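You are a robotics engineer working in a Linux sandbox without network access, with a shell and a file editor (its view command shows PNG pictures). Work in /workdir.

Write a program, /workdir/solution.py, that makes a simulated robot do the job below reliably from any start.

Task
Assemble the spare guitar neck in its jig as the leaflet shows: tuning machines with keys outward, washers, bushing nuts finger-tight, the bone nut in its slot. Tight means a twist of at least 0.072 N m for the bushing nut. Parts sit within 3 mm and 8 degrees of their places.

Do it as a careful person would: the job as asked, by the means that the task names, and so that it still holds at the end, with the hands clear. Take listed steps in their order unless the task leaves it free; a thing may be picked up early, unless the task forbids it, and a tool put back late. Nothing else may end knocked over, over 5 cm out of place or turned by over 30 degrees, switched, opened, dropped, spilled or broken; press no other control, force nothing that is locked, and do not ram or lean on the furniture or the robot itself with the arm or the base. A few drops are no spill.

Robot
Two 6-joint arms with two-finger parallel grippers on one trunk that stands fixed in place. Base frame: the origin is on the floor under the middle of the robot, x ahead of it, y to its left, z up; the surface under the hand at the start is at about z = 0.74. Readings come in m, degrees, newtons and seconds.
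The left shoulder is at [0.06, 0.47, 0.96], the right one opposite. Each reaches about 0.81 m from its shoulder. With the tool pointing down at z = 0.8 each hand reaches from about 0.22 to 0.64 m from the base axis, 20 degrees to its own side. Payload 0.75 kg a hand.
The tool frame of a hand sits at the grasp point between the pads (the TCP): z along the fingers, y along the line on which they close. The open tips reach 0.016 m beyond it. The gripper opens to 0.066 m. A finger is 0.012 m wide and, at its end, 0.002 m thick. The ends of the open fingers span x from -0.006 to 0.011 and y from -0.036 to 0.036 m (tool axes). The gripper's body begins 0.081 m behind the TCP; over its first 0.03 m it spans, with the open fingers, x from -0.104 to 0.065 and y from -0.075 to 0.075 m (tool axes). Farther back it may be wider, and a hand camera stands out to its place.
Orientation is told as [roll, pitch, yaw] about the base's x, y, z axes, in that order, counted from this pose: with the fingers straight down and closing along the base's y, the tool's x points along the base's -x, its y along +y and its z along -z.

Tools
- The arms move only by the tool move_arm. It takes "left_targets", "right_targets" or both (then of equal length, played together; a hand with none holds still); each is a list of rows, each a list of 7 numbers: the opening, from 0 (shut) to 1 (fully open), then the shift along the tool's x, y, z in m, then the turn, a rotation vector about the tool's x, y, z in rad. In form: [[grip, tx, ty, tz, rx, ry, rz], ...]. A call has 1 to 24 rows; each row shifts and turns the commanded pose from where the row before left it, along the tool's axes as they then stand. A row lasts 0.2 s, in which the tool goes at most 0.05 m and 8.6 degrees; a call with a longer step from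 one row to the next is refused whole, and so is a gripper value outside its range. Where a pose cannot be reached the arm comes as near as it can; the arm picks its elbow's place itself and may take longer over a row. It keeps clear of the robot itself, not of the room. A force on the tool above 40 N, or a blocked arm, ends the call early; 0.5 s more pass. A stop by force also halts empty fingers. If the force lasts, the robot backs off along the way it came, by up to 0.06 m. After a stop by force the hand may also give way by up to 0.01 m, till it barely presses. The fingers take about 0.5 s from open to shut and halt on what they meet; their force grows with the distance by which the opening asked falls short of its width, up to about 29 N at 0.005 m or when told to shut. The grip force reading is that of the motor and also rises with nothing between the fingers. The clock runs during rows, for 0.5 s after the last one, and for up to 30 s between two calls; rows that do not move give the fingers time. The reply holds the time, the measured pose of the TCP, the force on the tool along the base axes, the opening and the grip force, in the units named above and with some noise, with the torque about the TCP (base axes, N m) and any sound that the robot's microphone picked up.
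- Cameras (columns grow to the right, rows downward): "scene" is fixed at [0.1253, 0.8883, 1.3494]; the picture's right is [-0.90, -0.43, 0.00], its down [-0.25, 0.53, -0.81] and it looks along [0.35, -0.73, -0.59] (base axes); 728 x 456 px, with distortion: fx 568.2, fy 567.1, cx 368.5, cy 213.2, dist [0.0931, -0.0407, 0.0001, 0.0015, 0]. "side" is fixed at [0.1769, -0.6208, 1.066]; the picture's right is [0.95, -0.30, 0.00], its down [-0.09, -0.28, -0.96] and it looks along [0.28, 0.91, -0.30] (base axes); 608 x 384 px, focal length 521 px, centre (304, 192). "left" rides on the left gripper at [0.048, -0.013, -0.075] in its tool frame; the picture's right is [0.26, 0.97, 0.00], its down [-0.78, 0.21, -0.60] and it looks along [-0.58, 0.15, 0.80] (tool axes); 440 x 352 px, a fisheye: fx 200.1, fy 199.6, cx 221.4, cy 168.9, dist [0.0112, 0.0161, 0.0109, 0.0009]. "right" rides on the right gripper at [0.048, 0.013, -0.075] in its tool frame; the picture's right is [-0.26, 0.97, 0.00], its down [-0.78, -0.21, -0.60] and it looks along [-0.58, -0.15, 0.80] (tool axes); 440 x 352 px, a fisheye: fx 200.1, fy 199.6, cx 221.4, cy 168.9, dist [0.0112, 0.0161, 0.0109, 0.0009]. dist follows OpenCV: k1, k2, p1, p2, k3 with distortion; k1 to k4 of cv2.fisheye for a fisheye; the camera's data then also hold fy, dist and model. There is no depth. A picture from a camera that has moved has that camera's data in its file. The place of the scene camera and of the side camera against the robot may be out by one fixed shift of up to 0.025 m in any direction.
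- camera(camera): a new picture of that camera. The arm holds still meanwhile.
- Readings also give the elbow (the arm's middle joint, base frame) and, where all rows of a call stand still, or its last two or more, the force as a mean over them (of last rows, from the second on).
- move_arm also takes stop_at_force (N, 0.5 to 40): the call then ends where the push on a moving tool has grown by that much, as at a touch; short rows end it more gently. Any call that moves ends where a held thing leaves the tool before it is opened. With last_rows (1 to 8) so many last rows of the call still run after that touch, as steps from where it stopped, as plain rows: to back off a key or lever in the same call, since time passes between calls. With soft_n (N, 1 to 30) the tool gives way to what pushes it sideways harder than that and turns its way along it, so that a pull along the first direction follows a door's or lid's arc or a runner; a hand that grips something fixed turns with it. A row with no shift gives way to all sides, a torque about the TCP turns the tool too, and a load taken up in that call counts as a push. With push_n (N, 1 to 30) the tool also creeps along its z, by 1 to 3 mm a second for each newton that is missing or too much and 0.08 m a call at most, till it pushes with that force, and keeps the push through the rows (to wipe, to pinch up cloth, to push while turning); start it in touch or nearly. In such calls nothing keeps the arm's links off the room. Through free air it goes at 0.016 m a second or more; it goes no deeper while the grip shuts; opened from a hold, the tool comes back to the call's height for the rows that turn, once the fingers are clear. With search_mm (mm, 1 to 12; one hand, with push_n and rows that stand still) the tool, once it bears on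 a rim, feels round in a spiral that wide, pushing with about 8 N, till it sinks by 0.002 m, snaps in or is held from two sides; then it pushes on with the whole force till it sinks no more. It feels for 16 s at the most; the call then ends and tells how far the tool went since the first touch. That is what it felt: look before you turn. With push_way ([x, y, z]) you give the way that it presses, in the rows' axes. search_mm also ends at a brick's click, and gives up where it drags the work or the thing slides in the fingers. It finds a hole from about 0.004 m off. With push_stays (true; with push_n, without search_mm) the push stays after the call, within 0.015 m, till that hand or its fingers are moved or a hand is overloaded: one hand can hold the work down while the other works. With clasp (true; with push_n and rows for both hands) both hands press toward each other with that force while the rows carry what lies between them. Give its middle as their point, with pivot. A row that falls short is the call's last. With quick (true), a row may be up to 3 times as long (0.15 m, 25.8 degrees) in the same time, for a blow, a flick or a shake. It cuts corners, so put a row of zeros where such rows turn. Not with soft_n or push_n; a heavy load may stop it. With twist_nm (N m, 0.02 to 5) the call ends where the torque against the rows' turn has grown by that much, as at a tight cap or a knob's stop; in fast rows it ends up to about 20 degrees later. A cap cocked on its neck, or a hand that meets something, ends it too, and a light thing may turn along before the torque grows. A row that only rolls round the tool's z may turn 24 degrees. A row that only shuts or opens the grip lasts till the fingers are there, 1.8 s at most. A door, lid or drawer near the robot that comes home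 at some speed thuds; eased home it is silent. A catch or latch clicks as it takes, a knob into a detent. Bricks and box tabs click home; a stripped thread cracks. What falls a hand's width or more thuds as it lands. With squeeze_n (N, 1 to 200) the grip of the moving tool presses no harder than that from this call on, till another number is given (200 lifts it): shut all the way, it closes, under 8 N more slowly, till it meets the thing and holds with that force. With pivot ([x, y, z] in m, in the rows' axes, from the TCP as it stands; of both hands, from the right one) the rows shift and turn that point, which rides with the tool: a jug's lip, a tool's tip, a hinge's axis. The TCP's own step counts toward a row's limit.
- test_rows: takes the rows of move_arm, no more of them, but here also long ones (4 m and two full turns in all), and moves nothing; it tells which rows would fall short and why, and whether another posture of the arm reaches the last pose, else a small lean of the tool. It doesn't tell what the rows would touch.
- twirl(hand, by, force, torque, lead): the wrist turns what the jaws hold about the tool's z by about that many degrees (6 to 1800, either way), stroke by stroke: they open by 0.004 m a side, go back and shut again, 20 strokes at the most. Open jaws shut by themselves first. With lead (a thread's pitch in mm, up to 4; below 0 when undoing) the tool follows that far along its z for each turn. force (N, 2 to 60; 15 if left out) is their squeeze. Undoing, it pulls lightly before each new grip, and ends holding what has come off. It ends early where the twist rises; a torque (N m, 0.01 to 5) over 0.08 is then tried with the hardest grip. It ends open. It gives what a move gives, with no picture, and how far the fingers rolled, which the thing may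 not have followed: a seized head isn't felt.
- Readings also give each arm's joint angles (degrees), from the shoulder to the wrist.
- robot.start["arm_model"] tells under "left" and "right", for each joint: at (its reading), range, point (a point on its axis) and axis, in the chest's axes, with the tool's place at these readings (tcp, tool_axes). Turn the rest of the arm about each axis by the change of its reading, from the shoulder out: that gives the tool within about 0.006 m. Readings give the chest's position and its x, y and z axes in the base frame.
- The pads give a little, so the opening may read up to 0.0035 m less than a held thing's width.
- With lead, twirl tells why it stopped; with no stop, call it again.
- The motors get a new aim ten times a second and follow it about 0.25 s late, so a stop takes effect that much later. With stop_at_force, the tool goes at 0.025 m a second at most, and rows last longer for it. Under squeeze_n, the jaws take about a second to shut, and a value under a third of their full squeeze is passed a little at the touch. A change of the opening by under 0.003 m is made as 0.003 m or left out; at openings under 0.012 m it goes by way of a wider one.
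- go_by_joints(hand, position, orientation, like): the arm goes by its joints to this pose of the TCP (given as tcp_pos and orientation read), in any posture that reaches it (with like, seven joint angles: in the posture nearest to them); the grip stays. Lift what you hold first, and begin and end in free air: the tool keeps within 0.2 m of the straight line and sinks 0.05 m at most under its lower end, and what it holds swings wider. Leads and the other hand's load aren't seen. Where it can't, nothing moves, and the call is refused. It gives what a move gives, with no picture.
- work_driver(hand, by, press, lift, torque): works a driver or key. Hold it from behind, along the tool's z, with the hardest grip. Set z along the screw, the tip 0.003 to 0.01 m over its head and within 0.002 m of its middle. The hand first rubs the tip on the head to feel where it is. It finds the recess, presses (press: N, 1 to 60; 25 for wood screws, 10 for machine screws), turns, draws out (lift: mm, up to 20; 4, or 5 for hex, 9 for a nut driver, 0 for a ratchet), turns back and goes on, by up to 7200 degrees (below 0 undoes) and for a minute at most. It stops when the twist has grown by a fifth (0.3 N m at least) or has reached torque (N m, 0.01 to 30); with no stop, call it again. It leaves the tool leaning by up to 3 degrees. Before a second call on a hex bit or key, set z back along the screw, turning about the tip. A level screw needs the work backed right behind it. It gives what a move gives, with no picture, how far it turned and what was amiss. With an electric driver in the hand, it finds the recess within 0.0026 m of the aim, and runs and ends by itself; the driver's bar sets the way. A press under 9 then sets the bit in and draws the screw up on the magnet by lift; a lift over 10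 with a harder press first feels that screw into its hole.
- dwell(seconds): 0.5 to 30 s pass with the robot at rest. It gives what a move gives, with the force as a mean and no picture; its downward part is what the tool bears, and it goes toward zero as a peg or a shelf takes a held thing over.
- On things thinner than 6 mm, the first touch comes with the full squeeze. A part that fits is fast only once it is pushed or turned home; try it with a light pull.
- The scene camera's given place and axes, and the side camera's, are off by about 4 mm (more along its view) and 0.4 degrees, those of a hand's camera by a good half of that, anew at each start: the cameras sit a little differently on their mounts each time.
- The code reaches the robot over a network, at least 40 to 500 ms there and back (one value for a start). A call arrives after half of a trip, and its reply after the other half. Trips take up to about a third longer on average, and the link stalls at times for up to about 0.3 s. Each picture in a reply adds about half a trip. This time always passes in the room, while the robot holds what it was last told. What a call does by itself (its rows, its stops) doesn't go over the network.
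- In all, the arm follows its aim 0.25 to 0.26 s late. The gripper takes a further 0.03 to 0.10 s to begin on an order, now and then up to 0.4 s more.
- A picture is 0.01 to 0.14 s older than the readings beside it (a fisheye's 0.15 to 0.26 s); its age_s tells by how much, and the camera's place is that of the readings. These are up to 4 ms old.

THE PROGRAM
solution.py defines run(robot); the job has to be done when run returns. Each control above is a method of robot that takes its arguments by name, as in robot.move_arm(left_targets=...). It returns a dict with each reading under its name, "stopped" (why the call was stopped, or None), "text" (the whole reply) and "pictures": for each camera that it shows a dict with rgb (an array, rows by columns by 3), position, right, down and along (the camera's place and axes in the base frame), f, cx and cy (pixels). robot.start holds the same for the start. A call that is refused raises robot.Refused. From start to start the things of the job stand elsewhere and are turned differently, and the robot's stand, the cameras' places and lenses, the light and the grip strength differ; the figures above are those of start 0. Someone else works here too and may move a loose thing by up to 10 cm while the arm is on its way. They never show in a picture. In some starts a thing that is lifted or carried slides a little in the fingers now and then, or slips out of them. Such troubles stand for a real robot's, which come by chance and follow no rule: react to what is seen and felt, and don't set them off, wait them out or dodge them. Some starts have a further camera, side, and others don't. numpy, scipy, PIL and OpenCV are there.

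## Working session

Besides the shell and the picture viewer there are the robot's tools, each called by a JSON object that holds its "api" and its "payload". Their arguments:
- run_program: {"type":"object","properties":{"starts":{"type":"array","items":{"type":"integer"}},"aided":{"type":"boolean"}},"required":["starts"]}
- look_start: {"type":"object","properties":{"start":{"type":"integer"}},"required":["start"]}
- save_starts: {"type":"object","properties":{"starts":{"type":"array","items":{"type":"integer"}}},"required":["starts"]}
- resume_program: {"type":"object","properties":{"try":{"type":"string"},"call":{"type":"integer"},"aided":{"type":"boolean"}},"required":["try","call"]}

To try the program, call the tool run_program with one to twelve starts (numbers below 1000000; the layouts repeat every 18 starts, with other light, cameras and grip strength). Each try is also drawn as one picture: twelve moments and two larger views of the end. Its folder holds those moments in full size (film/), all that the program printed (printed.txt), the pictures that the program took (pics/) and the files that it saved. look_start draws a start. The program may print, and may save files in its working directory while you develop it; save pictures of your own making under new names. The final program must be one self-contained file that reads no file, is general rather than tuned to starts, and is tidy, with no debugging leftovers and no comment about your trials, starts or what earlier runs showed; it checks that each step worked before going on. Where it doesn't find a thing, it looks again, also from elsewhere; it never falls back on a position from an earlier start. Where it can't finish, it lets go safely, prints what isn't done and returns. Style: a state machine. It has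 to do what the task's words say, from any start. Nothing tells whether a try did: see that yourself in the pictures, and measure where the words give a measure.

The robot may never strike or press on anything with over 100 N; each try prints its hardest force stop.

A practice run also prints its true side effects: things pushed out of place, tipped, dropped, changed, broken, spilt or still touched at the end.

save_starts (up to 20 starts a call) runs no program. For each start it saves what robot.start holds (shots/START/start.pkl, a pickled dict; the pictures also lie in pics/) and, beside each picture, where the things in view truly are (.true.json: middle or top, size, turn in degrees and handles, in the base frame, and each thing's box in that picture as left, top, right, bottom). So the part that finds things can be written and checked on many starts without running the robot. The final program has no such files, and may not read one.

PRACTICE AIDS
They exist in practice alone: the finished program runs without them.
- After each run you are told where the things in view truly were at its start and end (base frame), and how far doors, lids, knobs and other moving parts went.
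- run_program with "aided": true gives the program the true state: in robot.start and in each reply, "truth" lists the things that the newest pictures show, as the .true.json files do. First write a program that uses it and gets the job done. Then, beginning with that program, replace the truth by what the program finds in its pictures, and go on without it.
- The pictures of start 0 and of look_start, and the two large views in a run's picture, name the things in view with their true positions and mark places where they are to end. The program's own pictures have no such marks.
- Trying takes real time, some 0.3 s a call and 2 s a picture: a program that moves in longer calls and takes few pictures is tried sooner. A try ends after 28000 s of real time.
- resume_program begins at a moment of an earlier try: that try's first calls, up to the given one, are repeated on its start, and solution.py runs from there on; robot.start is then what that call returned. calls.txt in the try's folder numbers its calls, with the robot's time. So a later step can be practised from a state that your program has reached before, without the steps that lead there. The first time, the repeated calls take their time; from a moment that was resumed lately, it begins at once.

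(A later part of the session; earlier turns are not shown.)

```bash
cd /workdir && grep -v "^[0-9]* stroke" runs/051_start0/debug.txt | cut -c1-170 | head -330
```

```text
5 jig 58 [534.6 -35.1] 1.5
9 orient right 47 [-20.1   8. ] -5.5 162 165
13 fingers [-1.  -1.4  3.4]
18 orient left 49 [-3.2 -9. ] 2.0 168 188
22 fingers [1.  1.4 1.3]
22 == state (20, 'survey', 0) t=48
66 table [-220. -400.] [264. 624.]
66 body 75 [112.   -0.3  22. ] 0.0
66 body 62 [-132.   36.    0.] -0.5
66 bodies [115.9  -0.2  22. ] 0.0 [-134.6   35.    -0. ] -0.0
66 found tuning machine [-112.7  509.7   -0. ] 0 112
66 found tuning machine [-74.7 229.5   0. ] 0 108
66 found tuning machine [-128.8  421.3    0. ] 0 97
66 found tuning machine [-183.5  288.1    0. ] 0 95
66 found tuning machine [-98.7 589.8  -0. ] 0 90
66 found tuning machine [-174.7  373.5   -0. ] 0 84
66 found washer [-114.4   32.1   16. ] 0 215
66 found washer [-154.4   -4.1    7.7] 0 206
66 found washer [-114.4   68.    16. ] 0 201
66 found washer [-142.3  100.8    7.7] 0 192
66 found washer [-134.8  141.6    7.7] 0 191
66 found bushing nut [-166.7 -154.6   -0. ] 0 167
66 found washer [-114.4  -40.    16. ] 0 159
66 found bushing nut [-72.6  19.4   0. ] 0 157
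66 found bushing nut [-163.2   59.     7.7] 0 150
66 found bushing nut [-152.7  465.3    0. ] 0 140
66 found bone nut [-135.3  -78.    15.3] 0 115
66 found bushing nut [ 66.9 166.6  12. ] 180 104
66 found bushing nut [ 87.1 280.8  -0. ] 0 97
66 == state (20, 'machines', 0) t=122
66 fetch tuning machine [-74.7 229.5   0. ] 0 (23.0, 40.0) left -32 None
69 sight tuning machine [ 0.1  0.4 -0.  -0.  -0.   0.6] 1.15
69 rivals [(107, 0)]
71 sight tuning machine [-0.5 -0.3 -0.   0.   0.  -0.3] 1.08
75 landed [-0.2  0.6  1.3]
76 picked [-1.2 -0.2  0.8] 18.9
78 in hand [ 0.2 -0.1  0.   0.   0.  -0. ] 105 105
81 in hand [-0.2  0.1 -0.   0.   0.   0. ] 118 128
88 seat [ 2.3 -0.8  2.8] 1.2 -0.4
91 in hand [ 0.   0.1  0.   0.  -0.   0. ] 126 128
98 seat [ 0.6 -0.3  2.5] 0.4 0.1
101 in hand [-0.2 -0.1 -0.   0.   0.   0. ] 120 121
108 seat [ 0.1 -0.1  0.7] 0.2 -0.2
112 sight tuning machine [-0.8 -0.4 -0.1  0.4  4.   1.4] 1.3
112 machine (23.0, 40.0) [-0.8 -0.4 -0.1] 4.1 1.4
112 == state (19, 'machines', 0) t=234
112 fetch tuning machine [-98.7 589.8  -0. ] 0 (23.0, 0.0) left 0 [-198.   20.]
117 sight tuning machine [-0.6  0.1 -0.3 -0.   0.  -0.7] 1.03
117 rivals [(102, 0)]
119 sight tuning machine [-0.1 -0.3  0.  -0.  -0.   0.5] 0.77
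129 landed [ 0.2 -0.7  0.2]
130 picked [-0.5 -0.2  0.1] 18.9
132 in hand [ 1.3 -0.1 -0.7  0.  -0.   0. ] 74 77
136 in hand [ 0.3  0.3 -0.2  0.   0.   0. ] 133 138
140 put down [-198.7   19.5   -0.4] 0 [-0.7 -0.5 -0.4]
142 fetch tuning machine [-198.7   19.5    0. ] 0 (23.0, 0.0) right -28 None
146 sight tuning machine [ 0.6 -0.1 -0.2 -0.   0.  -0.5] 1.04
146 rivals [(103, 0)]
148 sight tuning machine [ 0.1 -0.9 -0.  -0.  -0.   0.9] 1.15
152 landed [-0.9  0.6 -1. ]
153 picked [-1.8 -0.6 -1.3] 18.9
155 in hand [ 1.9 -0.2  0.   0.   0.  -0. ] 85 88
159 in hand [-0.  -0.3 -0.   0.   0.   0. ] 121 122
166 seat [-0.6 -0.2 -0.4] 0.2 -0.3
170 sight tuning machine [-0.5  0.8 -0.8  3.3  0.7  0.5] 1.56
170 machine (23.0, 0.0) [-0.5  0.8 -0.8] 3.4 0.5
170 == state (18, 'machines', 0) t=360
170 fetch tuning machine [-112.7  509.7   -0. ] 0 (23.0, -40.0) left 0 [-198.   20.]
174 sight tuning machine [-0.1  0.6 -0.8 -0.  -0.   1.1] 1.27
174 rivals [(122, 0)]
176 sight tuning machine [0.2 0.1 0.  0.  0.  0.4] 1.04
180 landed [-0.7 -0.8 -0.5]
181 picked [ 0.1  0.4 -0.3] 18.9
183 in hand [ 0.1 -0.2 -0.1 -0.  -0.   0. ] 108 112
186 in hand [-0.3  0.   0.2 -0.   0.   0. ] 127 133
190 put down [-198.9   18.7   -0. ] 0 [-0.9 -1.3 -0. ]
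192 fetch tuning machine [-198.9   18.7    0. ] 0 (23.0, -40.0) right 20 None
195 sight tuning machine [ 0.2 -0.1 -0.4 -0.   0.  -0.3] 0.83
195 rivals [(82, 0)]
197 sight tuning machine [-0.4  1.   0.1 -0.   0.   0.9] 0.98
201 landed [-0.2  0.   0. ]
202 picked [ 0.2  0.6 -0.1] 18.9
204 in hand [ 0.1 -0.1  0.1 -0.  -0.  -0. ] 88 88
206 in hand [-0.  -0.1 -0.   0.  -0.  -0. ] 82 87
213 seat [ 1.3 -0.4 -1.3] 0.3 0.2
217 sight tuning machine [-0.5  0.3 -0.9 -0.1 -0.7  0.6] 0.99
217 machine (23.0, -40.0) [-0.5  0.3 -0.9] 0.7 0.6
217 == state (17, 'machines', 0) t=451
217 fetch tuning machine [-128.8  421.3    0. ] 0 (-23.0, 40.0) left -16 None
220 sight tuning machine [ 0.1 -0.1 -0.6  0.   0.   0.6] 1.17
220 rivals [(113, 0)]
222 sight tuning machine [ 0.3  0.1 -0.2 -0.   0.  -1.1] 1.04
226 landed [-0.9  0.5 -0.9]
227 picked [-0.5 -0.5 -1.2] 18.9
229 in hand [-0.4  0.1 -0.1  0.  -0.   0. ] 81 84
233 in hand [ 0.5 -0.3  0.1 -0.  -0.  -0. ] 92 92
240 seat [-0.7 -0.2 -0.4] 0.5 0.1
244 sight tuning machine [ 0.1  0.6 -0.1  2.5  0.6 -1.8] 1.42
244 machine (-23.0, 40.0) [-0.1 -0.6 -0.1] 2.6 -1.8
244 == state (16, 'machines', 0) t=504
244 fetch tuning machine [-183.5  288.1    0. ] 0 (-23.0, 0.0) left 36 None
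246 sight tuning machine [-0.6  0.8 -0.1 -0.   0.  -3.5] 0.99
246 rivals [(99, 0)]
248 sight tuning machine [ 0.2  0.2  0.2 -0.  -0.  -0.1] 0.99
258 landed [-0.5 -0.5  0.2]
259 picked [ 0.5 -0.4 -0.2] 18.9
261 in hand [ 0.1  0.  -0.1 -0.   0.  -0. ] 70 72
264 in hand [ 0.1 -0.1 -0.2 -0.  -0.   0. ] 96 96
271 seat [-0.8  0.3 -0.7] 0.6 -0.0
275 sight tuning machine [-0.5 -0.5 -0.1 -2.1  2.4 -0.2] 1.22
275 machine (-23.0, 0.0) [ 0.5  0.5 -0.1] 3.2 -0.2
275 == state (15, 'machines', 0) t=558
275 fetch tuning machine [-174.7  373.5   -0. ] 0 (-23.0, -40.0) left 0 [-198.   20.]
277 sight tuning machine [ 0.4 -0.1 -0.6 -0.   0.  -0.8] 1.04
277 rivals [(100, 0)]
279 sight tuning machine [-0.1 -0.  -0.  -0.   0.  -1.6] 0.94
285 landed [-0.2 -0.7 -0.1]
286 picked [-0.2  0.7 -0.3] 18.9
288 in hand [-0.4  0.2 -0.2  0.   0.   0. ] 79 83
291 in hand [ 0.7 -0.1  0.4 -0.   0.   0. ] 75 97
295 put down [-199.4   19.2    0.2] 0 [-1.4 -0.7  0.2]
297 fetch tuning machine [-199.4   19.3    0. ] 0 (-23.0, -40.0) right -16 None
301 sight tuning machine [0.1 0.5 0.  0.  0.  0.6] 1.09
301 rivals [(108, 0)]
303 sight tuning machine [-0.4 -0.7  0.   0.  -0.   1.7] 1.11
309 landed [ 0.7 -0.1 -0. ]
310 picked [-0.4  1.  -0.1] 18.9
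312 in hand [ 0.4 -0.1  0.1 -0.   0.   0. ] 100 105
314 in hand [-0.6 -0.  -0.1  0.  -0.   0. ] 88 92
321 seat [-0.4 -0.3 -0.8] 0.1 0.0
325 sight tuning machine [-0.2  0.2 -0.1  0.   1.2 -0.1] 1.23
325 machine (-23.0, -40.0) [ 0.2 -0.2 -0.1] 1.2 -0.1
325 == state (14, 'machines', 0) t=649
335 sight tuning machine [-0.4 -0.2 -0.6 -2.2  0.5  0.1] 1.05
335 machine (23.0, -40.0) [-0.4 -0.2 -0.6] 2.3 0.1
335 sight tuning machine [-0.4 -0.2 -0.5 -0.7  0.   1.6] 1.06
335 machine (23.0, 40.0) [-0.4 -0.2 -0.5] 0.7 1.6
335 sight tuning machine [ 0.1 -0.2 -0.  -1.3  0.8 -1.5] 1.31
335 machine (-23.0, 40.0) [-0.1  0.2 -0. ] 1.5 -1.5
335 sight tuning machine [-0.   0.2  0.2  0.9  0.  -1.3] 1.31
335 machine (-23.0, 0.0) [ 0.  -0.2  0.2] 0.9 -1.3
335 sight tuning machine [-0.3 -0.   0.1 -0.6 -2.4  0.2] 1.15
335 machine (23.0, 0.0) [-0.3 -0.   0.1] 2.5 0.2
335 sight tuning machine [ 0.   0.7  0.1  1.4  1.1 -0.1] 1.12
335 machine (-23.0, -40.0) [-0.  -0.7  0.1] 1.8 -0.1
339 neck [115.8  -0.4  -9.1] [ 0.1  0.1 -0.2] [ 92 100  61  88]
349 neck [112.5   0.4  -7.5] [0.2 1.9 0.1] [ 97 101  69  93]
352 neck [114.6   1.6  34.6] [ 0.5  0.6 -0.2] [ 90 102  78 106]
355 neck [-0.7  0.8 40.7] [ 1.6 -0.   0. ] [83 98 46 47]
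358 neck [-3.3 -0.6 32.9] [ 1.6  0.5 -0.1] [82 97 52 56]
361 neck [-1.8  0.2 40.8] [ 1.6 -0.8 -0.2] [83 98 47 50]
364 neck [-2.3  0.  32.9] [ 1.7  0.5 -0. ] [ 79 100  54  56]
367 neck [-1.1  0.4 43.3] [ 1.5  0.  -0.1] [82 97 51 56]
370 neck [-0.7 -0.3 36.5] [1.4 0.2 0. ] [83 98 50 52]
373 neck [-0.6 -0.7 21.2] [ 1.8  0.2 -0.1] [56 96 55 56]
376 neck [-0.5 -0.5  9.9] [1.  0.1 0.2] [81 91 51 56]
379 neck [ 0.7 -0.8  7. ] [-0.2  0.1 -0.1] [59 72 52 57]
382 neck [ 1.5 -0.8 10. ] [-0.1 -0.   0. ] [55 67 53 55]
385 neck [ 0.7 -0.7  7.3] [-0.2 -0.2 -0.1] [ 85 101  52  55]
388 neck [ 0.2 -0.8  7. ] [-0.2  0.1 -0. ] [ 85 103  51  55]
391 neck [-0.8 -0.8  7.9] [-0.4  0.3 -0.1] [ 90 105  50  55]
394 neck [-0.7 -1.   8.1] [-0.4  0.3 -0.2] [ 93 106  51  54]
397 neck [-0.2 -1.   6.7] [-0.2 -0.  -0.3] [ 97 109  48  55]
400 neck [ 0.4 -0.7  7.3] [-0.2  0.3  0.1] [104 113  53  56]
403 neck [-0.  -0.7  8.1] [-0.4  0.1 -0.2] [104 114  52  55]
406 neck [ 1.5 -1.   6.9] [ 0.   0.1 -0. ] [106 113  49  53]
412 neck [ 0.8 -2.8  2. ] [ 1.  -0.1 -0.2] [47 82 50 54]
412 neck heights [ 2.7 11.2]
412 TROUBLE neck Trouble('the neck is not down in the jig')
412 == state (14, 'recover', 1) t=809
414 == state (14, 'search', 1) t=813
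420 neck [-1.1 -0.   0.2] [ 0.4  0.  -0.5] [59 81 41 52]
430 neck [-0.1 -1.7  3. ] [0.5 0.2 0.1] [55 81 50 55]
433 neck [-1.  -1.3  2.7] [ 1.2  0.1 -0.2] [72 81 54 55]
436 neck [ 0.7 -0.1  6.2] [ 0.5 -0.  -0.3] [ 90 106  51  53]
439 neck [-1.7  0.   7.3] [-0.2  0.2 -0.1] [ 89 106  50  55]
442 neck [-1.9 -0.5  7.1] [ 0.5 -0.5 -0.6] [ 99 106  52  55]
445 neck [-0.5 -1.   6. ] [-0.3 -0.1 -0.3] [ 92 110  51  56]
448 neck [-0.7 -0.3  6.2] [-0.4 -0.  -0.3] [102 113  51  55]
451 neck [-0.  -0.6  5.5] [-0.2  0.2 -0.1] [101 112  51  56]
454 neck [ 0.2 -0.4  6.2] [-0.3  0.3  0.1] [105 114  51  56]
457 neck [ 0.3 -0.4  5.9] [-0.2  0.1 -0.2] [105 118  49  55]
463 neck [ 0.7 -1.8  1.2] [ 0.6 -0.2 -0.1] [52 74 53 55]
463 neck heights [1.6 6.4]
463 TROUBLE neck Trouble('the neck is not down in the jig')
463 == state (14, 'recover', 2) t=913
465 == state (14, 'search', 2) t=917
472 neck [-0.8  0.6 -0.2] [ 0.2 -0.1 -0.4] [59 74 51 55]
482 neck [-0.4 -1.6  0.8] [ 1.1  0.  -0.1] [ 89 101  50  55]
488 neck [-0.3 -1.7 -0.7] [ 0.3  0.  -0. ] [57 68 50 55]
488 neck heights [-0.6  1.8]
488 == state (13, 'washers', 0) t=956
488 fetch washer [-114.4   68.    16. ] 0 (23.0, 0.0) right 20 None
491 sight washer [0.  0.1 0.  0.  0.  0. ] 1.28
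491 rivals [(114, 0), (127, 0), (103, 35)]
493 sight washer [ 0.1 -0.3  0.   0.   0.  -0. ] 1.29
497 landed [-0.1  0.4 -0.7]
499 picked [-0.   0.2 -0.5] 14.3
501 in hand [-0.8 -0.1 -0.8 -0.  -0.   0. ] 120 130
503 in hand [-0.1 -0.  -0.1 -0.  -0.  -0. ] 131 135
509 over (-0.6, 0) [-1.   1.3  1.8] [-0.2  0.7 -5.4]
513 sight washer [-0.5 -0.4 -0.1 -0.   0.  -0. ] 1.03
513 == state (12, 'washers', 0) t=996
513 fetch washer [-114.4   32.1   16. ] 0 (23.0, -40.0) right 12 None
515 sight washer [-0.2 -0.6 -0.  -0.  -0.   0. ] 1.3
515 rivals [(125, 0), (137, 0), (131, 35)]
517 sight washer [-0.1  0.   0.  -0.  -0.   0. ] 1.25
521 landed [-0.3  0.4 -2.3]
523 picked [ 0.5 -0.5 -2.3] 14.3
525 in hand [-0.2  0.2 -0.2  0.   0.  -0. ] 129 129
527 in hand [ 0.4 -0.3  0.3  0.  -0.   0. ] 109 109
533 over (-0.6, 0) [-1.7  0.8  0.3] [-1.2 -0.1 -6.4]
537 sight washer [-2.3 -1.6 -0.2  0.   0.  -0. ] 1.01
537 == state (11, 'washers', 0) t=1032
537 fetch washer [-142.3  100.8    7.7] 0 (-23.0, 40.0) left 0 None
540 sight washer [ 0.3  0.1 -0.   0.   0.  -0. ] 1.61
540 rivals [(172, 0), (148, 0), (152, 35)]
542 sight washer [-0.   0.2 -0.  -0.  -0.   0. ] 1.4
546 landed [0.2 0.4 0.2]
548 picked [ 1.3 -0.   0.1] 13.8
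550 in hand [-0.  -0.1 -0.  -0.  -0.   0. ] 77 80
552 in hand [ 0.3 -0.1  0.1 -0.  -0.   0. ] 135 137
556 over (-0.6, 0) [-0.8  0.1  0.3] [-0.7  0.8 -6.1]
560 sight washer [-0.2 -0.  -0.1 -0.   0.  -0. ] 1.04
560 == state (10, 'washers', 0) t=1069
560 fetch washer [-114.4  -40.    16. ] 0 (-23.0, 0.0) right 12 None
563 sight washer [-0.  0.  0.  0.  0. -0.] 1.49
563 rivals [(129, 0), (148, 0), (133, 35)]
565 sight washer [ 0.  -0.4  0.  -0.  -0.   0. ] 1.31
569 landed [ 0.1 -0.2 -2.6]
571 picked [-0.9  0.2 -2.3] 14.3
573 in hand [-0.6  0.  -0.5 -0.  -0.  -0. ] 118 127
575 in hand [ 0.  0.  0.  0. -0.  0.] 116 120
579 over (-0.6, 0) [-1.   0.5  0.2] [-0.4 -0.4 -7.1]
583 sight washer [ 0.4  0.3 -0.2 -0.  -0.   0. ] 1.17
583 == state (9, 'washers', 0) t=1106
583 fetch washer [-154.4   -4.1    7.7] 0 (-23.0, -40.0) right 0 None
585 sight washer [-0.1 -0.1 -0.   0.   0.   0. ] 1.25
585 rivals [(130, 0), (113, 0), (121, 35)]
587 sight washer [ 0.4  0.2 -0.  -0.   0.   0. ] 1.35
597 landed [ 0.7 -0.2  0.8]
599 picked [-0.1  0.7  1.4] 14.3
601 in hand [-0.5 -0.2 -0.3 -0.  -0.  -0. ] 118 123
603 in hand [ 0.4  0.   0.2 -0.   0.  -0. ] 118 118
607 over (-0.6, 0) [-1.2  0.4  0. ] [-0.3 -0.3 -7. ]
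611 sight washer [ 0.  -0.2 -0.1  0.   0.  -0. ] 1.08
611 == state (8, 'washers', 0) t=1145
611 fetch washer [-134.8  141.6    7.7] 0 (23.0, 40.0) left 0 None
614 sight washer [-0.   0.1 -0.  -0.   0.  -0. ] 1.42
614 rivals [(135, 0), (129, 0), (135, 35)]
616 sight washer [ 0.1  0.3 -0.  -0.  -0.  -0. ] 1.26
626 landed [-0.5  0.1  0. ]
628 picked [-0.5  0.1  0.2] 14.6
630 in hand [ 0.   0.2  0.  -0.   0.   0. ] 94 98
632 in hand [ 0.1  0.   0.  -0.   0.   0. ] 134 135
636 over (-0.6, 0) [-0.8  0.4  0.7] [-1.   0.3 -5.6]
640 sight washer [-0.9 -1.1  0.  -0.   0.  -0. ] 0.7
640 == state (7, 'washers', 0) t=1196
640 fetch bushing nut [-72.6  19.4   0. ] 0 (23.0, 40.0) left 24 None
642 sight bushing nut [-0.6  0.2  0.   0.  -0.   2. ] 1.14
642 rivals [(114, 0), (108, 180), (89, 90)]
644 sight bushing nut [ 0.1 -0.1 -0.  -0.   0.   2.4] 1.29
656 landed [ 0.2 -0.7 -0. ]
657 picked [-0.5  0.6 -0. ] 10.5
659 in hand [-0.2 -0.1 -0.2 -0.  -0.  -0. ] 156 156
661 in hand [-0. -0. -0. -0.  0. -0.] 149 152
665 over (-0.6, 0) [-0.7 -0.6  1.2] [ 1.8 -2.3 -1.3]
668 in hand [ 0.  0.  0.  0. -0.  0.] 161 167
672 over (-0.6, 0) [-0.4 -0.1  1. ] [ 1.9 -1.8 -1.2]
675 in hand [-0.1 -0.  -0.1 -0.   0.  -0. ] 165 164
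679 over (-1.4, 0) [-1.1  0.6  1.5] [ 0.1 -1.9 -1.2]
682 in hand [-0.   0.1 -0.  -0.  -0.   0. ] 158 163
686 over (-0.6, 1) [-1.   0.9  0.7] [-0.2 -0.2 -5.6]
687 sunk [ 0.2  0.1 -0.6]
688 swing 9 -0.7
693 height -0.9 -7 95
693 tighten (23.0, 40.0) left 22
711 height -1.6 -11 94
725 height -2.3 0 86
739 height -3.0 3 74
753 height -3.8 11 78
767 height -5.9 -27 72
797 height -6.4 -8 63
812 height -5.7 -8 73
813 == state (6, 'nuts', 0) t=1632
813 fetch bushing nut [-163.2   59.     7.7] 0 (23.0, -40.0) right 12 None
816 sight bushing nut [ 0.2  0.5 -0.   0.   0.   4.6] 1.79
816 rivals [(181, 0), (131, 180)]
818 sight bushing nut [ 0.1 -0.1 -0.  -0.   0.   0.3] 1.48
822 landed [-0.3 -0.6 -0.5]
823 picked [ 0.5  0.1 -0.5] 10.5
825 in hand [ 0.7 -0.1  0.6 -0.   0.   0. ] 142 143
827 in hand [0.  0.1 0.  0.  0.  0. ] 146 147
833 over (-0.6, 0) [-1.7  0.1  1.2] [-0.  -0.3 -3.7]
834 sunk [ 0.4  0.1 -1.8]
835 swing 9 -2.0
840 height -1.4 -18 89
840 tighten (23.0, -40.0) right 12
858 height -2.3 -2 111
872 height -2.5 0 103
886 height -3.8 -2 90
900 height -4.3 4 93
914 height -4.7 -3 86
928 height -5.5 8 70
940 height -5.7 -22 75
941 == state (5, 'nuts', 0) t=2008
941 fetch bushing nut [ 87.1 280.8  -0. ] 0 (-23.0, 40.0) left 12 None
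944 sight bushing nut [-0.2  0.7 -0.   0.  -0.   0.1] 1.31
944 rivals [(130, 0), (121, 180)]
946 sight bushing nut [-0.2 -0.2 -0.  -0.  -0.  -1.2] 1.31
952 landed [ 0.3 -0.3  0.8]
953 picked [ 0.4 -0.1  0.4] 10.5
955 in hand [-0.1 -0.1 -0.1  0.   0.  -0. ] 114 113
957 in hand [-0.1  0.1 -0.1  0.   0.  -0. ] 109 112
961 over (-0.6, 0) [-0.7  0.4  0.2] [ 1.  -0.9 -0.6]
964 in hand [ 0.  -0.1  0.  -0.   0.  -0. ] 114 117
968 over (-0.6, 0) [-0.9  0.3  1. ] [ 1.3 -1.2 -0.9]
971 in hand [ 0.1  0.1  0.  -0.  -0.   0. ] 123 129
975 over (-1.4, 0) [-1.3 -0.6  1. ] [ 0.2 -2.  -1. ]
978 in hand [-0.1  0.  -0.1  0.  -0.  -0. ] 108 117
982 over (-0.6, 1) [-1.   0.9  0.9] [-0.9  0.5 -7. ]
983 sunk [ 0.7 -0.2 -0.5]
984 swing 9 -0.4
989 height -0.8 -16 91
989 tighten (-23.0, 40.0) left 12
1009 height -1.6 -4 94
1023 height -2.2 5 89
1037 height -3.6 -7 74
1051 height -5.9 0 67
1065 height -5.2 -14 72
```

View /workdir/runs/051_start0/film.png

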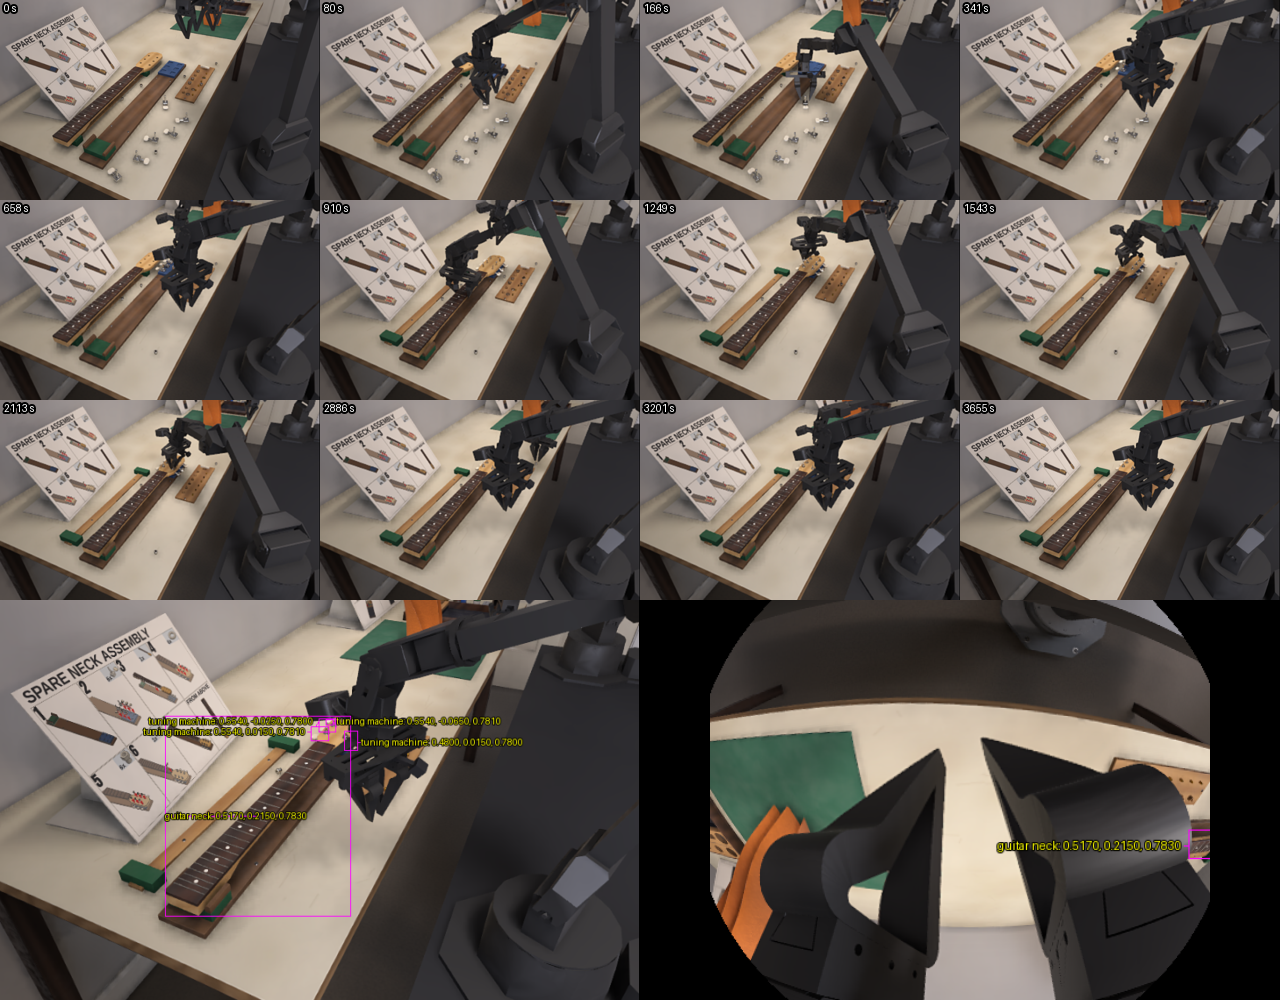

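```bash
cd /workdir && grep -v "^[0-9]* stroke" runs/051_start0/debug.txt | cut -c1-170 | tail -n +331 | grep -v height | head -120; ls -la --time-style=full-iso runs/051_start0 | head -20;  ls -la --time-style=full-iso runs/051_start23 | head; cat runs/051_start13/printed.txt | tail
```

```text
1112 == state (4, 'nuts', 0) t=2452
1112 fetch bushing nut [-152.7  465.3    0. ] 0 (-23.0, 0.0) left 24 None
1115 sight bushing nut [-0.1 -0.  -0.  -0.  -0.   4. ] 1.13
1115 rivals [(117, 0), (124, 180), (100, 90)]
1117 sight bushing nut [-0.1  0.  -0.   0.   0.  -2. ] 1.4
1129 landed [-0.1  0.2 -0.2]
1130 picked [-1.  -0.5  0.3] 10.5
1132 in hand [-0.2  0.  -0.2 -0.  -0.  -0. ] 118 118
1134 in hand [-0.2  0.1 -0.2 -0.   0.   0. ] 117 125
1140 over (-0.6, 0) [-0.6  0.8  1.1] [ 1.5 -1.1 -2. ]
1143 in hand [-0.  0. -0. -0. -0.  0.] 136 136
1147 over (-0.6, 0) [-0.6 -0.   1.3] [ 1.2 -1.5 -1.9]
1150 in hand [-0.  0. -0.  0. -0. -0.] 130 138
1154 over (-1.4, 0) [-1.6 -0.5  1.2] [ 0.4 -1.2 -1.9]
1157 in hand [-0.  0. -0. -0.  0.  0.] 132 137
1161 over (-0.6, 1) [-0.2  1.8  1.8] [ 0.6  0.7 -4. ]
1162 sunk [ 0.2 -0.  -1.4]
1163 swing 9 -1.6
1169 tighten (-23.0, 0.0) right 10
1271 == state (3, 'nuts', 0) t=2876
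1271 fetch bushing nut [-166.7 -154.6   -0. ] 0 (-23.0, -40.0) right 4 None
1273 sight bushing nut [-0.5 -0.3  0.   0.   0.  -2. ] 1.4
1273 rivals [(146, 0), (105, 180)]
1275 sight bushing nut [ 0.1 -0.2  0.  -0.  -0.   6.7] 1.43
1281 landed [-0.5 -0.5 -0.5]
1282 picked [-0.6 -0.4 -0.6] 10.3
1284 in hand [ 0.2  0.   0.1  0.  -0.   0. ] 101 102
1286 in hand [ 0.1 -0.   0.   0.  -0.  -0. ] 79 88
1292 over (-0.6, 0) [0.6 0.  2.9] [ 0.4 -0.7 -3.8]
1293 sunk [ 0.1  0.  -1.8]
1294 swing 9 -1.8
1299 tighten (-23.0, -40.0) right 2
1404 == state (2, 'nuts', 0) t=3268
1404 fetch aside bushing nut [ 66.9 166.6  12. ] 180 left 24 [-66. 164.] 24
1407 sight bushing nut [0.3 1.  0.  0.  0.  1.9] 1.12
1407 rivals [(157, 0), (110, 180)]
1407 fetch bushing nut [ 67.2 167.4   0. ] 0 (23.0, 0.0) left -8 [-78.  20.]
1410 sight bushing nut [ 0.6 -0.9 -0.  -0.   0.   0.7] 1.33
1410 rivals [(129, 0), (109, 180)]
1412 sight bushing nut [-0.4 -0.6  0.  -0.  -0.   4.3] 1.36
1436 landed [1.3 0.7 1.1]
1437 picked [-3.   0.7  1.2] 0.0
1438 TROUBLE nuts Trouble('the fingers have missed a bushing nut')
1438 == state (2, 'recover', 1) t=3327
1443 == state (2, 'search', 1) t=3335
1443 fetch bushing nut [ 67.3 166.    0. ] 0 (23.0, 0.0) left -8 [-78.  20.]
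1445 sight bushing nut [  3.2   0.8  -0.    0.   -0.  -16.3] 0.35
1445 rivals []
1445 TROUBLE nuts Trouble('a bushing nut is not where it was')
1445 == state (2, 'recover', 2) t=3338
1450 == state (2, 'search', 2) t=3347
1455 found bushing nut [ -2.7 167.7  60.1] 90 132
1455 == state (2, 'orient', 2) t=3358
1455 fetch aside bushing nut [ -2.7 167.7  60.1] 90 left -36 [-67. 187.] 48
1457 sight bushing nut [ 1.9  1.2 -0.   0.  -0.   3.2] 0.57
1457 rivals []
1459 sight bushing nut [-0.1  0.8 -0.  -0.   0.  -0.6] 0.52
1459 fetch aside bushing nut [ -0.8 168.9  60.1] 90 left -36 [-67. 187.] 48
1461 sight bushing nut [-1.7  1.1  0.   0.   0.  -6.6] 0.61
1461 rivals []
1463 sight bushing nut [-0.6 -0.  -0.  -0.   0.  -1.7] 0.53
1463 fetch aside bushing nut [ -2.6 169.9  60.1] 90 left -36 [-67. 187.] 48
1465 sight bushing nut [ 0.2 -0.4 -0.  -0.   0.  -9. ] 0.66
1465 rivals []
1467 sight bushing nut [-1.   0.5 -0.   0.  -0.  -8. ] 0.49
1467 fetch aside bushing nut [ -2.4 169.5  60.1] 90 left -36 [-67. 187.] 48
1469 sight bushing nut [0.3 0.2 0.  0.  0.  4.2] 0.56
1469 rivals []
1471 sight bushing nut [1.1 0.2 0.  0.  0.  0.9] 0.58
1481 landed [-0.  -0.4  1. ]
1482 picked [-1.2 -0.5  0.3] 0.0
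1483 TROUBLE nuts Trouble('the fingers have missed a bushing nut')
1483 == state (2, 'recover', 3) t=3412
1488 == state (2, 'search', 3) t=3420
1488 fetch aside bushing nut [ -1.  169.9  60.1] 90 left -36 [-67. 187.] 48
1490 sight bushing nut [ 1.4 -0.4  0.   0.   0.   4.7] 0.64
1490 rivals []
1492 sight bushing nut [ 0.   0.2 -0.  -0.   0.   0.6] 0.57
1502 landed [ 0.1 -0.8  1. ]
1503 picked [-1.3 -0.1  0.4] 0.0
1504 TROUBLE nuts Trouble('the fingers have missed a bushing nut')
1504 == state (2, 'recover', 4) t=3444
1509 == state (2, 'search', 4) t=3452
1509 fetch aside bushing nut [  0.4 169.6  60.1] 90 left -36 [-67. 187.] 48
1511 sight bushing nut [ 0.4 -0.3 -0.   0.  -0.   4.5] 0.72
1511 rivals [(73, 90)]
1513 sight bushing nut [-0.9  0.1 -0.   0.   0.   2.9] 0.5
1513 fetch aside bushing nut [  0.9 169.3  60.1] 90 left -36 [-67. 188.] 48
1515 sight bushing nut [-0.8 -0.2 -0.   0.   0.  -5.9] 0.56
1515 rivals []
1515 TROUBLE nuts Trouble('a bushing nut is not where it was')
1515 == state (2, 'recover', 5) t=3461
1517 == state (2, 'search', 5) t=3466
1521 found bushing nut [-15.3 158.3  60.1] 90 146
1521 == state (2, 'orient', 5) t=3474
1521 fetch aside bushing nut [-15.3 158.3  60.1] 90 left -36 [-67. 187.] 48
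1523 sight bushing nut [ 2.  -0.1 -0.   0.   0.   2.3] 1.54
1523 rivals [(154, 90)]
1525 sight bushing nut [-0.8  0.3  0.   0.  -0.  -1.7] 1.34
1531 landed [ 0.4 -0.4  0.9]
1532 picked [-1.  -0.1  0.5] 0.0
1533 TROUBLE nuts Trouble('the fingers have missed a bushing nut')
1533 == state (2, 'recover', 6) t=3503
1538 == state (2, 'search', 6) t=3511
1538 fetch aside bushing nut [-14.1 158.5  60.1] 90 left -36 [-67. 187.] 48
1540 sight bushing nut [ 1.5 -0.2  0.   0.   0.   2.2] 1.48
1540 rivals [(146, 90)]
1542 sight bushing nut [ 0.7  0.   0.  -0.  -0.  -0.9] 1.36
1558 landed [ 0.  -0.4  1.1]
1559 picked [-1.1  0.9  0.8] 0.0
1560 TROUBLE nuts Trouble('the fingers have missed a bushing nut')
1560 == state (2, 'recover', 7) t=3542
1565 == state (2, 'search', 7) t=3550
1565 fetch aside bushing nut [-12.  158.4  60.1] 90 left -36 [-67. 188.] 48
1567 sight bushing nut [-1.2  0.  -0.   0.  -0.   1.1] 1.43
1567 rivals [(143, 90)]
1569 sight bushing nut [-0.1 -0.   0.  -0.   0.  -2.2] 1.33
1575 landed [-0.  -0.3  1.3]
1576 picked [-0.9  0.8  0.7] 0.0
1577 TROUBLE nuts Trouble('the fingers have missed a bushing nut')
total 173924
drwxr-xr-x  4 agent agent      4096 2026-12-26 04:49:49.321715832 +0000 .
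drwxr-xr-x 80 agent agent      4096 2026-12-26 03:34:36.037918519 +0000 ..
-rw-r--r--  1 agent agent     36325 1970-01-01 00:00:00.000000000 +0000 calls.txt
-rw-r--r--  1 agent agent     30450 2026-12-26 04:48:20.797719808 +0000 debug.txt
drwxr-xr-x  2 agent agent      4096 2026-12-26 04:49:49.005715846 +0000 film
-rw-r--r--  1 agent agent   1420771 1970-01-01 00:00:00.000000000 +0000 film.png
-rw-r--r--  1 agent agent 147391549 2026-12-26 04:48:29.073719436 +0000 log.pkl
drwxr-xr-x  2 agent agent     20480 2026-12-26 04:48:03.221720597 +0000 pics
-rw-r--r--  1 agent agent       629 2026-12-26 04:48:28.697719453 +0000 printed.txt
-rw-r--r--  1 agent agent    125447 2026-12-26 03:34:36.048174472 +0000 solution.py
-rw-r--r--  1 agent agent    616544 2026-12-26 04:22:07.267722776 +0000 state_1112.pkl
-rw-r--r--  1 agent agent    616345 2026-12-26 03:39:34.443921861 +0000 state_112.pkl
-rw-r--r--  1 agent agent    616549 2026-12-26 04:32:49.489761632 +0000 state_1271.pkl
-rw-r--r--  1 agent agent    616552 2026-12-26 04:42:18.842881643 +0000 state_1404.pkl
-rw-r--r--  1 agent agent    616722 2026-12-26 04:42:55.145734432 +0000 state_1438.pkl
-rw-r--r--  1 agent agent    616727 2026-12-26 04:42:59.495354257 +0000 state_1443.pkl
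-rw-r--r--  1 agent agent    616659 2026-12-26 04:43:02.450377225 +0000 state_1445.pkl
-rw-r--r--  1 agent agent    616731 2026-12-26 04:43:06.927569081 +0000 state_1450.pkl
-rw-r--r--  1 agent agent    617277 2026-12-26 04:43:19.143960950 +0000 state_1455.pkl
total 55136
drwxr-xr-x  4 agent agent     4096 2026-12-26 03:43:44.621893882 +0000 .
drwxr-xr-x 80 agent agent     4096 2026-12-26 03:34:36.037918519 +0000 ..
-rw-r--r--  1 agent agent     7331 1970-01-01 00:00:00.000000000 +0000 calls.txt
-rw-r--r--  1 agent agent     6915 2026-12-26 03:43:21.230579593 +0000 debug.txt
drwxr-xr-x  2 agent agent     4096 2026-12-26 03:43:44.445893890 +0000 film
-rw-r--r--  1 agent agent  1487477 1970-01-01 00:00:00.000000000 +0000 film.png
-rw-r--r--  1 agent agent 39366858 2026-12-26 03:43:25.701894732 +0000 log.pkl
drwxr-xr-x  2 agent agent     4096 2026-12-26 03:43:15.710005661 +0000 pics
-rw-r--r--  1 agent agent     1339 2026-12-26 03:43:25.482820354 +0000 printed.txt
machines: the fingers have lost a tuning machine
machines: stopped in row 8 (left hand): the held thing left the tool; the commanded pose is now the measured one
machines: a tuning machine is not where it was
machines: no loose tuning machine is in sight
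machines: no loose tuning machine is in sight
machines: no loose tuning machine is in sight
```

```bash
cd /workdir && cut -c1-170 runs/051_start13/debug.txt | grep -v "rivals\|landed" | head -150; tail -5 runs/051_start13/calls.txt | cut -c1-300
```

```text
5 jig 58 [ 466.2 -103.2] 0.5
9 orient right 50 [  4.8 -29. ] 2.0 183 192
13 fingers [-2.8 -0.4 -1.8]
18 orient left 50 [ -0.1 -24. ] -5.5 141 155
22 fingers [-2.9  0.5 -0.3]
22 == state (20, 'survey', 0) t=44
67 table [-220. -400.] [274. 624.]
67 body 71 [114.1  -0.2  22. ] 0.5
67 body 63 [-132.   36.    0.] -0.5
67 bodies [115.9  -0.5  22. ] 0.0 [-134.5   35.1   -0. ] 0.0
67 found tuning machine [-54.7  -6.6   0. ] 0 130
67 found tuning machine [-113.5  447.1   -0. ] 0 109
67 found tuning machine [-138.9  267.4   -0. ] 0 108
67 found tuning machine [-160.   511.6   -0. ] 0 107
67 found tuning machine [-189.1  367.7   -0. ] 0 103
67 found tuning machine [-57.1 416.8   0. ] 0 100
67 found washer [-140.3  -42.3    7.7] 0 166
67 found washer [-114.2   32.2   16. ] 0 160
67 found washer [-141.9   69.2    7.7] 0 157
67 found bushing nut [-191.4   11.6   -0. ] 0 152
67 found washer [-114.2   -3.9   16. ] 0 148
67 found bushing nut [-112.7  217.7    0. ] 0 144
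67 found bushing nut [-142.1 -164.5   -0. ] 0 141
67 found bone nut [-135.4  -77.9   15.3] 0 122
67 found bushing nut [-101.9  262.7   -0. ] 0 118
67 found bushing nut [-72.  169.4  12. ] 180 112
67 found bushing nut [ 68.1 282.9  12. ] 180 103
67 found washer [-103.6  143.4   12.3] 35 86
67 found washer [-114.8  104.    16. ] 0 81
67 == state (20, 'machines', 0) t=111
67 fetch tuning machine [-160.   511.6   -0. ] 0 (23.0, 40.0) left 0 [-66. 116.]
70 sight tuning machine [-0.   0.3 -1.1 -0.   0.  -0.2] 1.43
72 sight tuning machine [ 0.3 -0.4 -0.4  0.   0.   0.6] 1.47
77 picked [-0.1 -0.6 -0. ] 19.0
79 in hand [ 0.5 -0.  -0.2  0.  -0.  -0. ] 143 143
81 in hand [ 0.2  0.1 -0.1  0.   0.   0. ] 123 129
85 put down [-66.6 115.   -1. ] 0 [-0.6 -1.  -1. ]
87 fetch tuning machine [-66.6 115.    0. ] 0 (23.0, 40.0) right 0 None
90 sight tuning machine [ 0.3 -0.1 -0.5 -0.   0.   0.7] 1.21
92 sight tuning machine [-0.4  0.  -0.1 -0.   0.   0.2] 0.94
103 picked [ 0.4 -0.1  0.1] 19.0
105 in hand [ 0.2 -0.1  0.1  0.   0.   0. ] 113 113
108 in hand [ 0.2 -0.1  0.1 -0.  -0.   0. ] 99 100
115 seat [ 0.3  0.1 -0.9] 0.1 0.0
119 sight tuning machine [ 1.9  0.4  0.4 -1.8 -1.6 -0.6] 0.93
119 machine (23.0, 40.0) [1.9 0.4 0.4] 2.4 -0.5
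119 == state (19, 'machines', 0) t=226
119 fetch tuning machine [-113.5  447.1   -0. ] 0 (23.0, 0.0) left 4 [-66. 116.]
122 sight tuning machine [ 0.2  0.1 -0.7 -0.  -0.   0. ] 1.44
124 sight tuning machine [ 0.3  0.3  0.   0.  -0.   0.9] 1.24
129 picked [ 0.2  0.5 -0.3] 19.1
131 in hand [ 0.1  0.1 -0.1  0.  -0.  -0. ] 118 127
133 in hand [ 0.3  0.2 -0.2 -0.  -0.   0. ] 127 133
137 put down [-66.5 115.   -0.1] 0 [-0.6 -1.  -0.1]
139 fetch tuning machine [-66.6 115.    0. ] 0 (23.0, 0.0) right 20 None
142 sight tuning machine [ 0.  -1.8 -0.   0.   0.   1.1] 0.86
144 sight tuning machine [ 0.  -0.2 -0.2 -0.  -0.  -0.3] 0.91
149 picked [ 0.3 -0.4  0.2] 19.1
151 in hand [ 1.1  0.1  1.1 -0.  -0.  -0. ] 103 109
153 in hand [-0.4 -0.1 -0.5 -0.  -0.   0. ] 71 82
160 seat [-1.2  0.2 -0.1] 0.2 0.3
164 sight tuning machine [-0.7  0.1 -0.4  0.1 -0.5 -0.6] 1.01
164 machine (23.0, 0.0) [-0.7  0.1 -0.4] 0.5 -0.6
164 == state (18, 'machines', 0) t=304
164 fetch tuning machine [-57.1 416.8   0. ] 0 (23.0, -40.0) left 0 [-66. 116.]
167 sight tuning machine [ 0.1  0.  -0.6 -0.  -0.   0.2] 1.28
169 sight tuning machine [-0.4 -0.5 -0.2  0.  -0.   0.3] 1.19
180 picked [ 0.  -0.1 -0.3] 4.5
182 in hand [-0.2 -0.2 -0.1  0.  -0.   0. ] 110 112
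185 in hand [ 0.1  0.6  0.3 -0.  -0.  -0. ] 145 145
189 put down [-66.8 115.6  -0.3] 0 [-0.9 -0.4 -0.3]
191 fetch tuning machine [-66.8 115.6   0. ] 0 (23.0, -40.0) right 20 None
195 sight tuning machine [-0.1 -1.2  0.2  0.  -0.   0.3] 1.03
197 sight tuning machine [ 0.2 -0.5 -0.1 -0.   0.   0.3] 0.97
202 picked [ 0.2  0.6 -0.1] 19.0
204 in hand [ 0.6  0.1  0.6 -0.  -0.   0. ] 89 99
206 in hand [-1.7  0.1 -1.8  0.  -0.  -0. ] 75 86
213 seat [-2.6  0.4 -1.1] 0.4 -0.2
216 in hand [ 1.2 -0.1  1.2 -0.  -0.   0. ] 76 81
223 seat [-1.1  0.  -0.1] 0.3 0.1
227 sight tuning machine [-1.3  0.7 -0.7  1.3 -1.6 -0.3] 1.11
227 machine (23.0, -40.0) [-1.3  0.7 -0.7] 2.0 -0.4
227 == state (17, 'machines', 0) t=415
227 fetch tuning machine [-189.1  367.7   -0. ] 0 (-23.0, 40.0) left 0 [-66. 116.]
230 sight tuning machine [ 0.3 -0.3 -0.7 -0.   0.   0.3] 1.26
232 sight tuning machine [ 0.3  0.1 -0.3 -0.  -0.  -0.1] 1.25
237 picked [ 0.7  1.1 -0.1] 19.1
239 in hand [ 0.8  0.1  0.4  0.  -0.  -0. ] 107 119
241 in hand [-0.4 -0.3  0.2  0.   5.6  0. ] 106 106
253 put down [-66.3 115.    0.6] 0 [-0.3 -0.9  0.6]
255 fetch tuning machine [-66.3 115.1   0. ] 0 (-23.0, 40.0) right 0 None
258 sight tuning machine [ 0.2  0.2 -0.7  0.   0.  -0.2] 1.32
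260 sight tuning machine [-0.4 -0.9 -0.2  0.  -0.  -0.2] 1.06
265 picked [-0.4  0.9  0.2] 19.0
267 in hand [ 0.1  0.  -0.1  0.   0.   0. ] 102 107
269 in hand [-0.1 -0.1  0.  -0.  -0.   0. ] 118 123
276 seat [-0.2 -0.2 -1.1] 0.2 -0.1
280 sight tuning machine [ 0.5 -0.3 -0.6 -0.8 -3.6 -1.8] 1.3
280 machine (-23.0, 40.0) [-0.5  0.3 -0.6] 3.7 -1.8
280 == state (16, 'machines', 0) t=502
280 fetch tuning machine [-138.9  267.4   -0. ] 0 (-23.0, 0.0) left 0 [-66. 116.]
284 sight tuning machine [-0.2 -0.1 -0.4  0.  -0.  -1.5] 1.19
286 sight tuning machine [-0.5 -0.4 -0.3 -0.   0.   0.5] 1.23
291 picked [ 0.2  0.1 -0.3] 19.1
293 TROUBLE machines Trouble('the fingers have lost a tuning machine')
293 == state (16, 'recover', 1) t=530
297 == state (16, 'search', 1) t=537
302 found tuning machine [-133.8  264.6    0. ] 0 107
302 == state (16, 'orient', 1) t=546
302 fetch tuning machine [-133.8  264.6    0. ] 0 (-23.0, 0.0) left 8 [-66. 116.]
305 sight tuning machine [-0.1 -0.4 -0.4  0.   0.  -0.4] 1.15
307 sight tuning machine [-0.1 -0.2 -0.2 -0.  -0.   0.3] 1.27
312 picked [ 0.8 -0.5  0.4] 19.1
314 in hand [-0.   0.4 -0.   0.  -0.  -0. ] 101 113
316 TROUBLE machines Stopped('stopped in row 8 (left hand): the held thing left the tool; the commanded pose is now the measured one')
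316 == state (16, 'recover', 2) t=580
320 == state (16, 'search', 2) t=586
337 == state (16, 'orient', 2) t=626
337 fetch tuning machine [-54.7  -6.6   0. ] 0 (-23.0, 0.0) right 0 [-66. 116.]
339 sight tuning machine [-0.   0.1 -0.7 -0.  -0.  -0.9] 1.48
341 sight tuning machine [-0.2  0.  -0.5 -0.  -0.   0.1] 1.31
346 picked [0.7 0.1 1.3] 4.5
348 in hand [-0.7 -0.7  0.5 -0.   0.  -0. ] 126 127
351 in hand [ 0.6  1.6 -0.8  0.  -0.  -0. ] 141 143
361 put down [-64.3 117.5   2. ] 1 [1.5 1.4 2. ]
363 fetch tuning machine [-64.4 117.5   0. ] 0 (-23.0, 0.0) right -8 None
365 sight tuning machine [ 0.4  3.7 -0.  -0.  -0.  -0.5] 0.25
365 TROUBLE machines Trouble('a tuning machine is not where it was')
365 == state (16, 'recover', 3) t=698
370 == state (16, 'search', 3) t=705
387 == state (16, 'orient', 3) t=754
387 TROUBLE machines Missing('no loose tuning machine is in sight')
432 == state (16, 'machines', 4) t=850
432 TROUBLE machines Missing('no loose tuning machine is in sight')
477 == state (16, 'machines', 5) t=948
477 TROUBLE machines Missing('no loose tuning machine is in sight')
518 1044.1 s camera
519 1046.8 s move_arm
520 1047.1 s camera
521 1049.6 s move_arm
522 1050.6 s camera
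```

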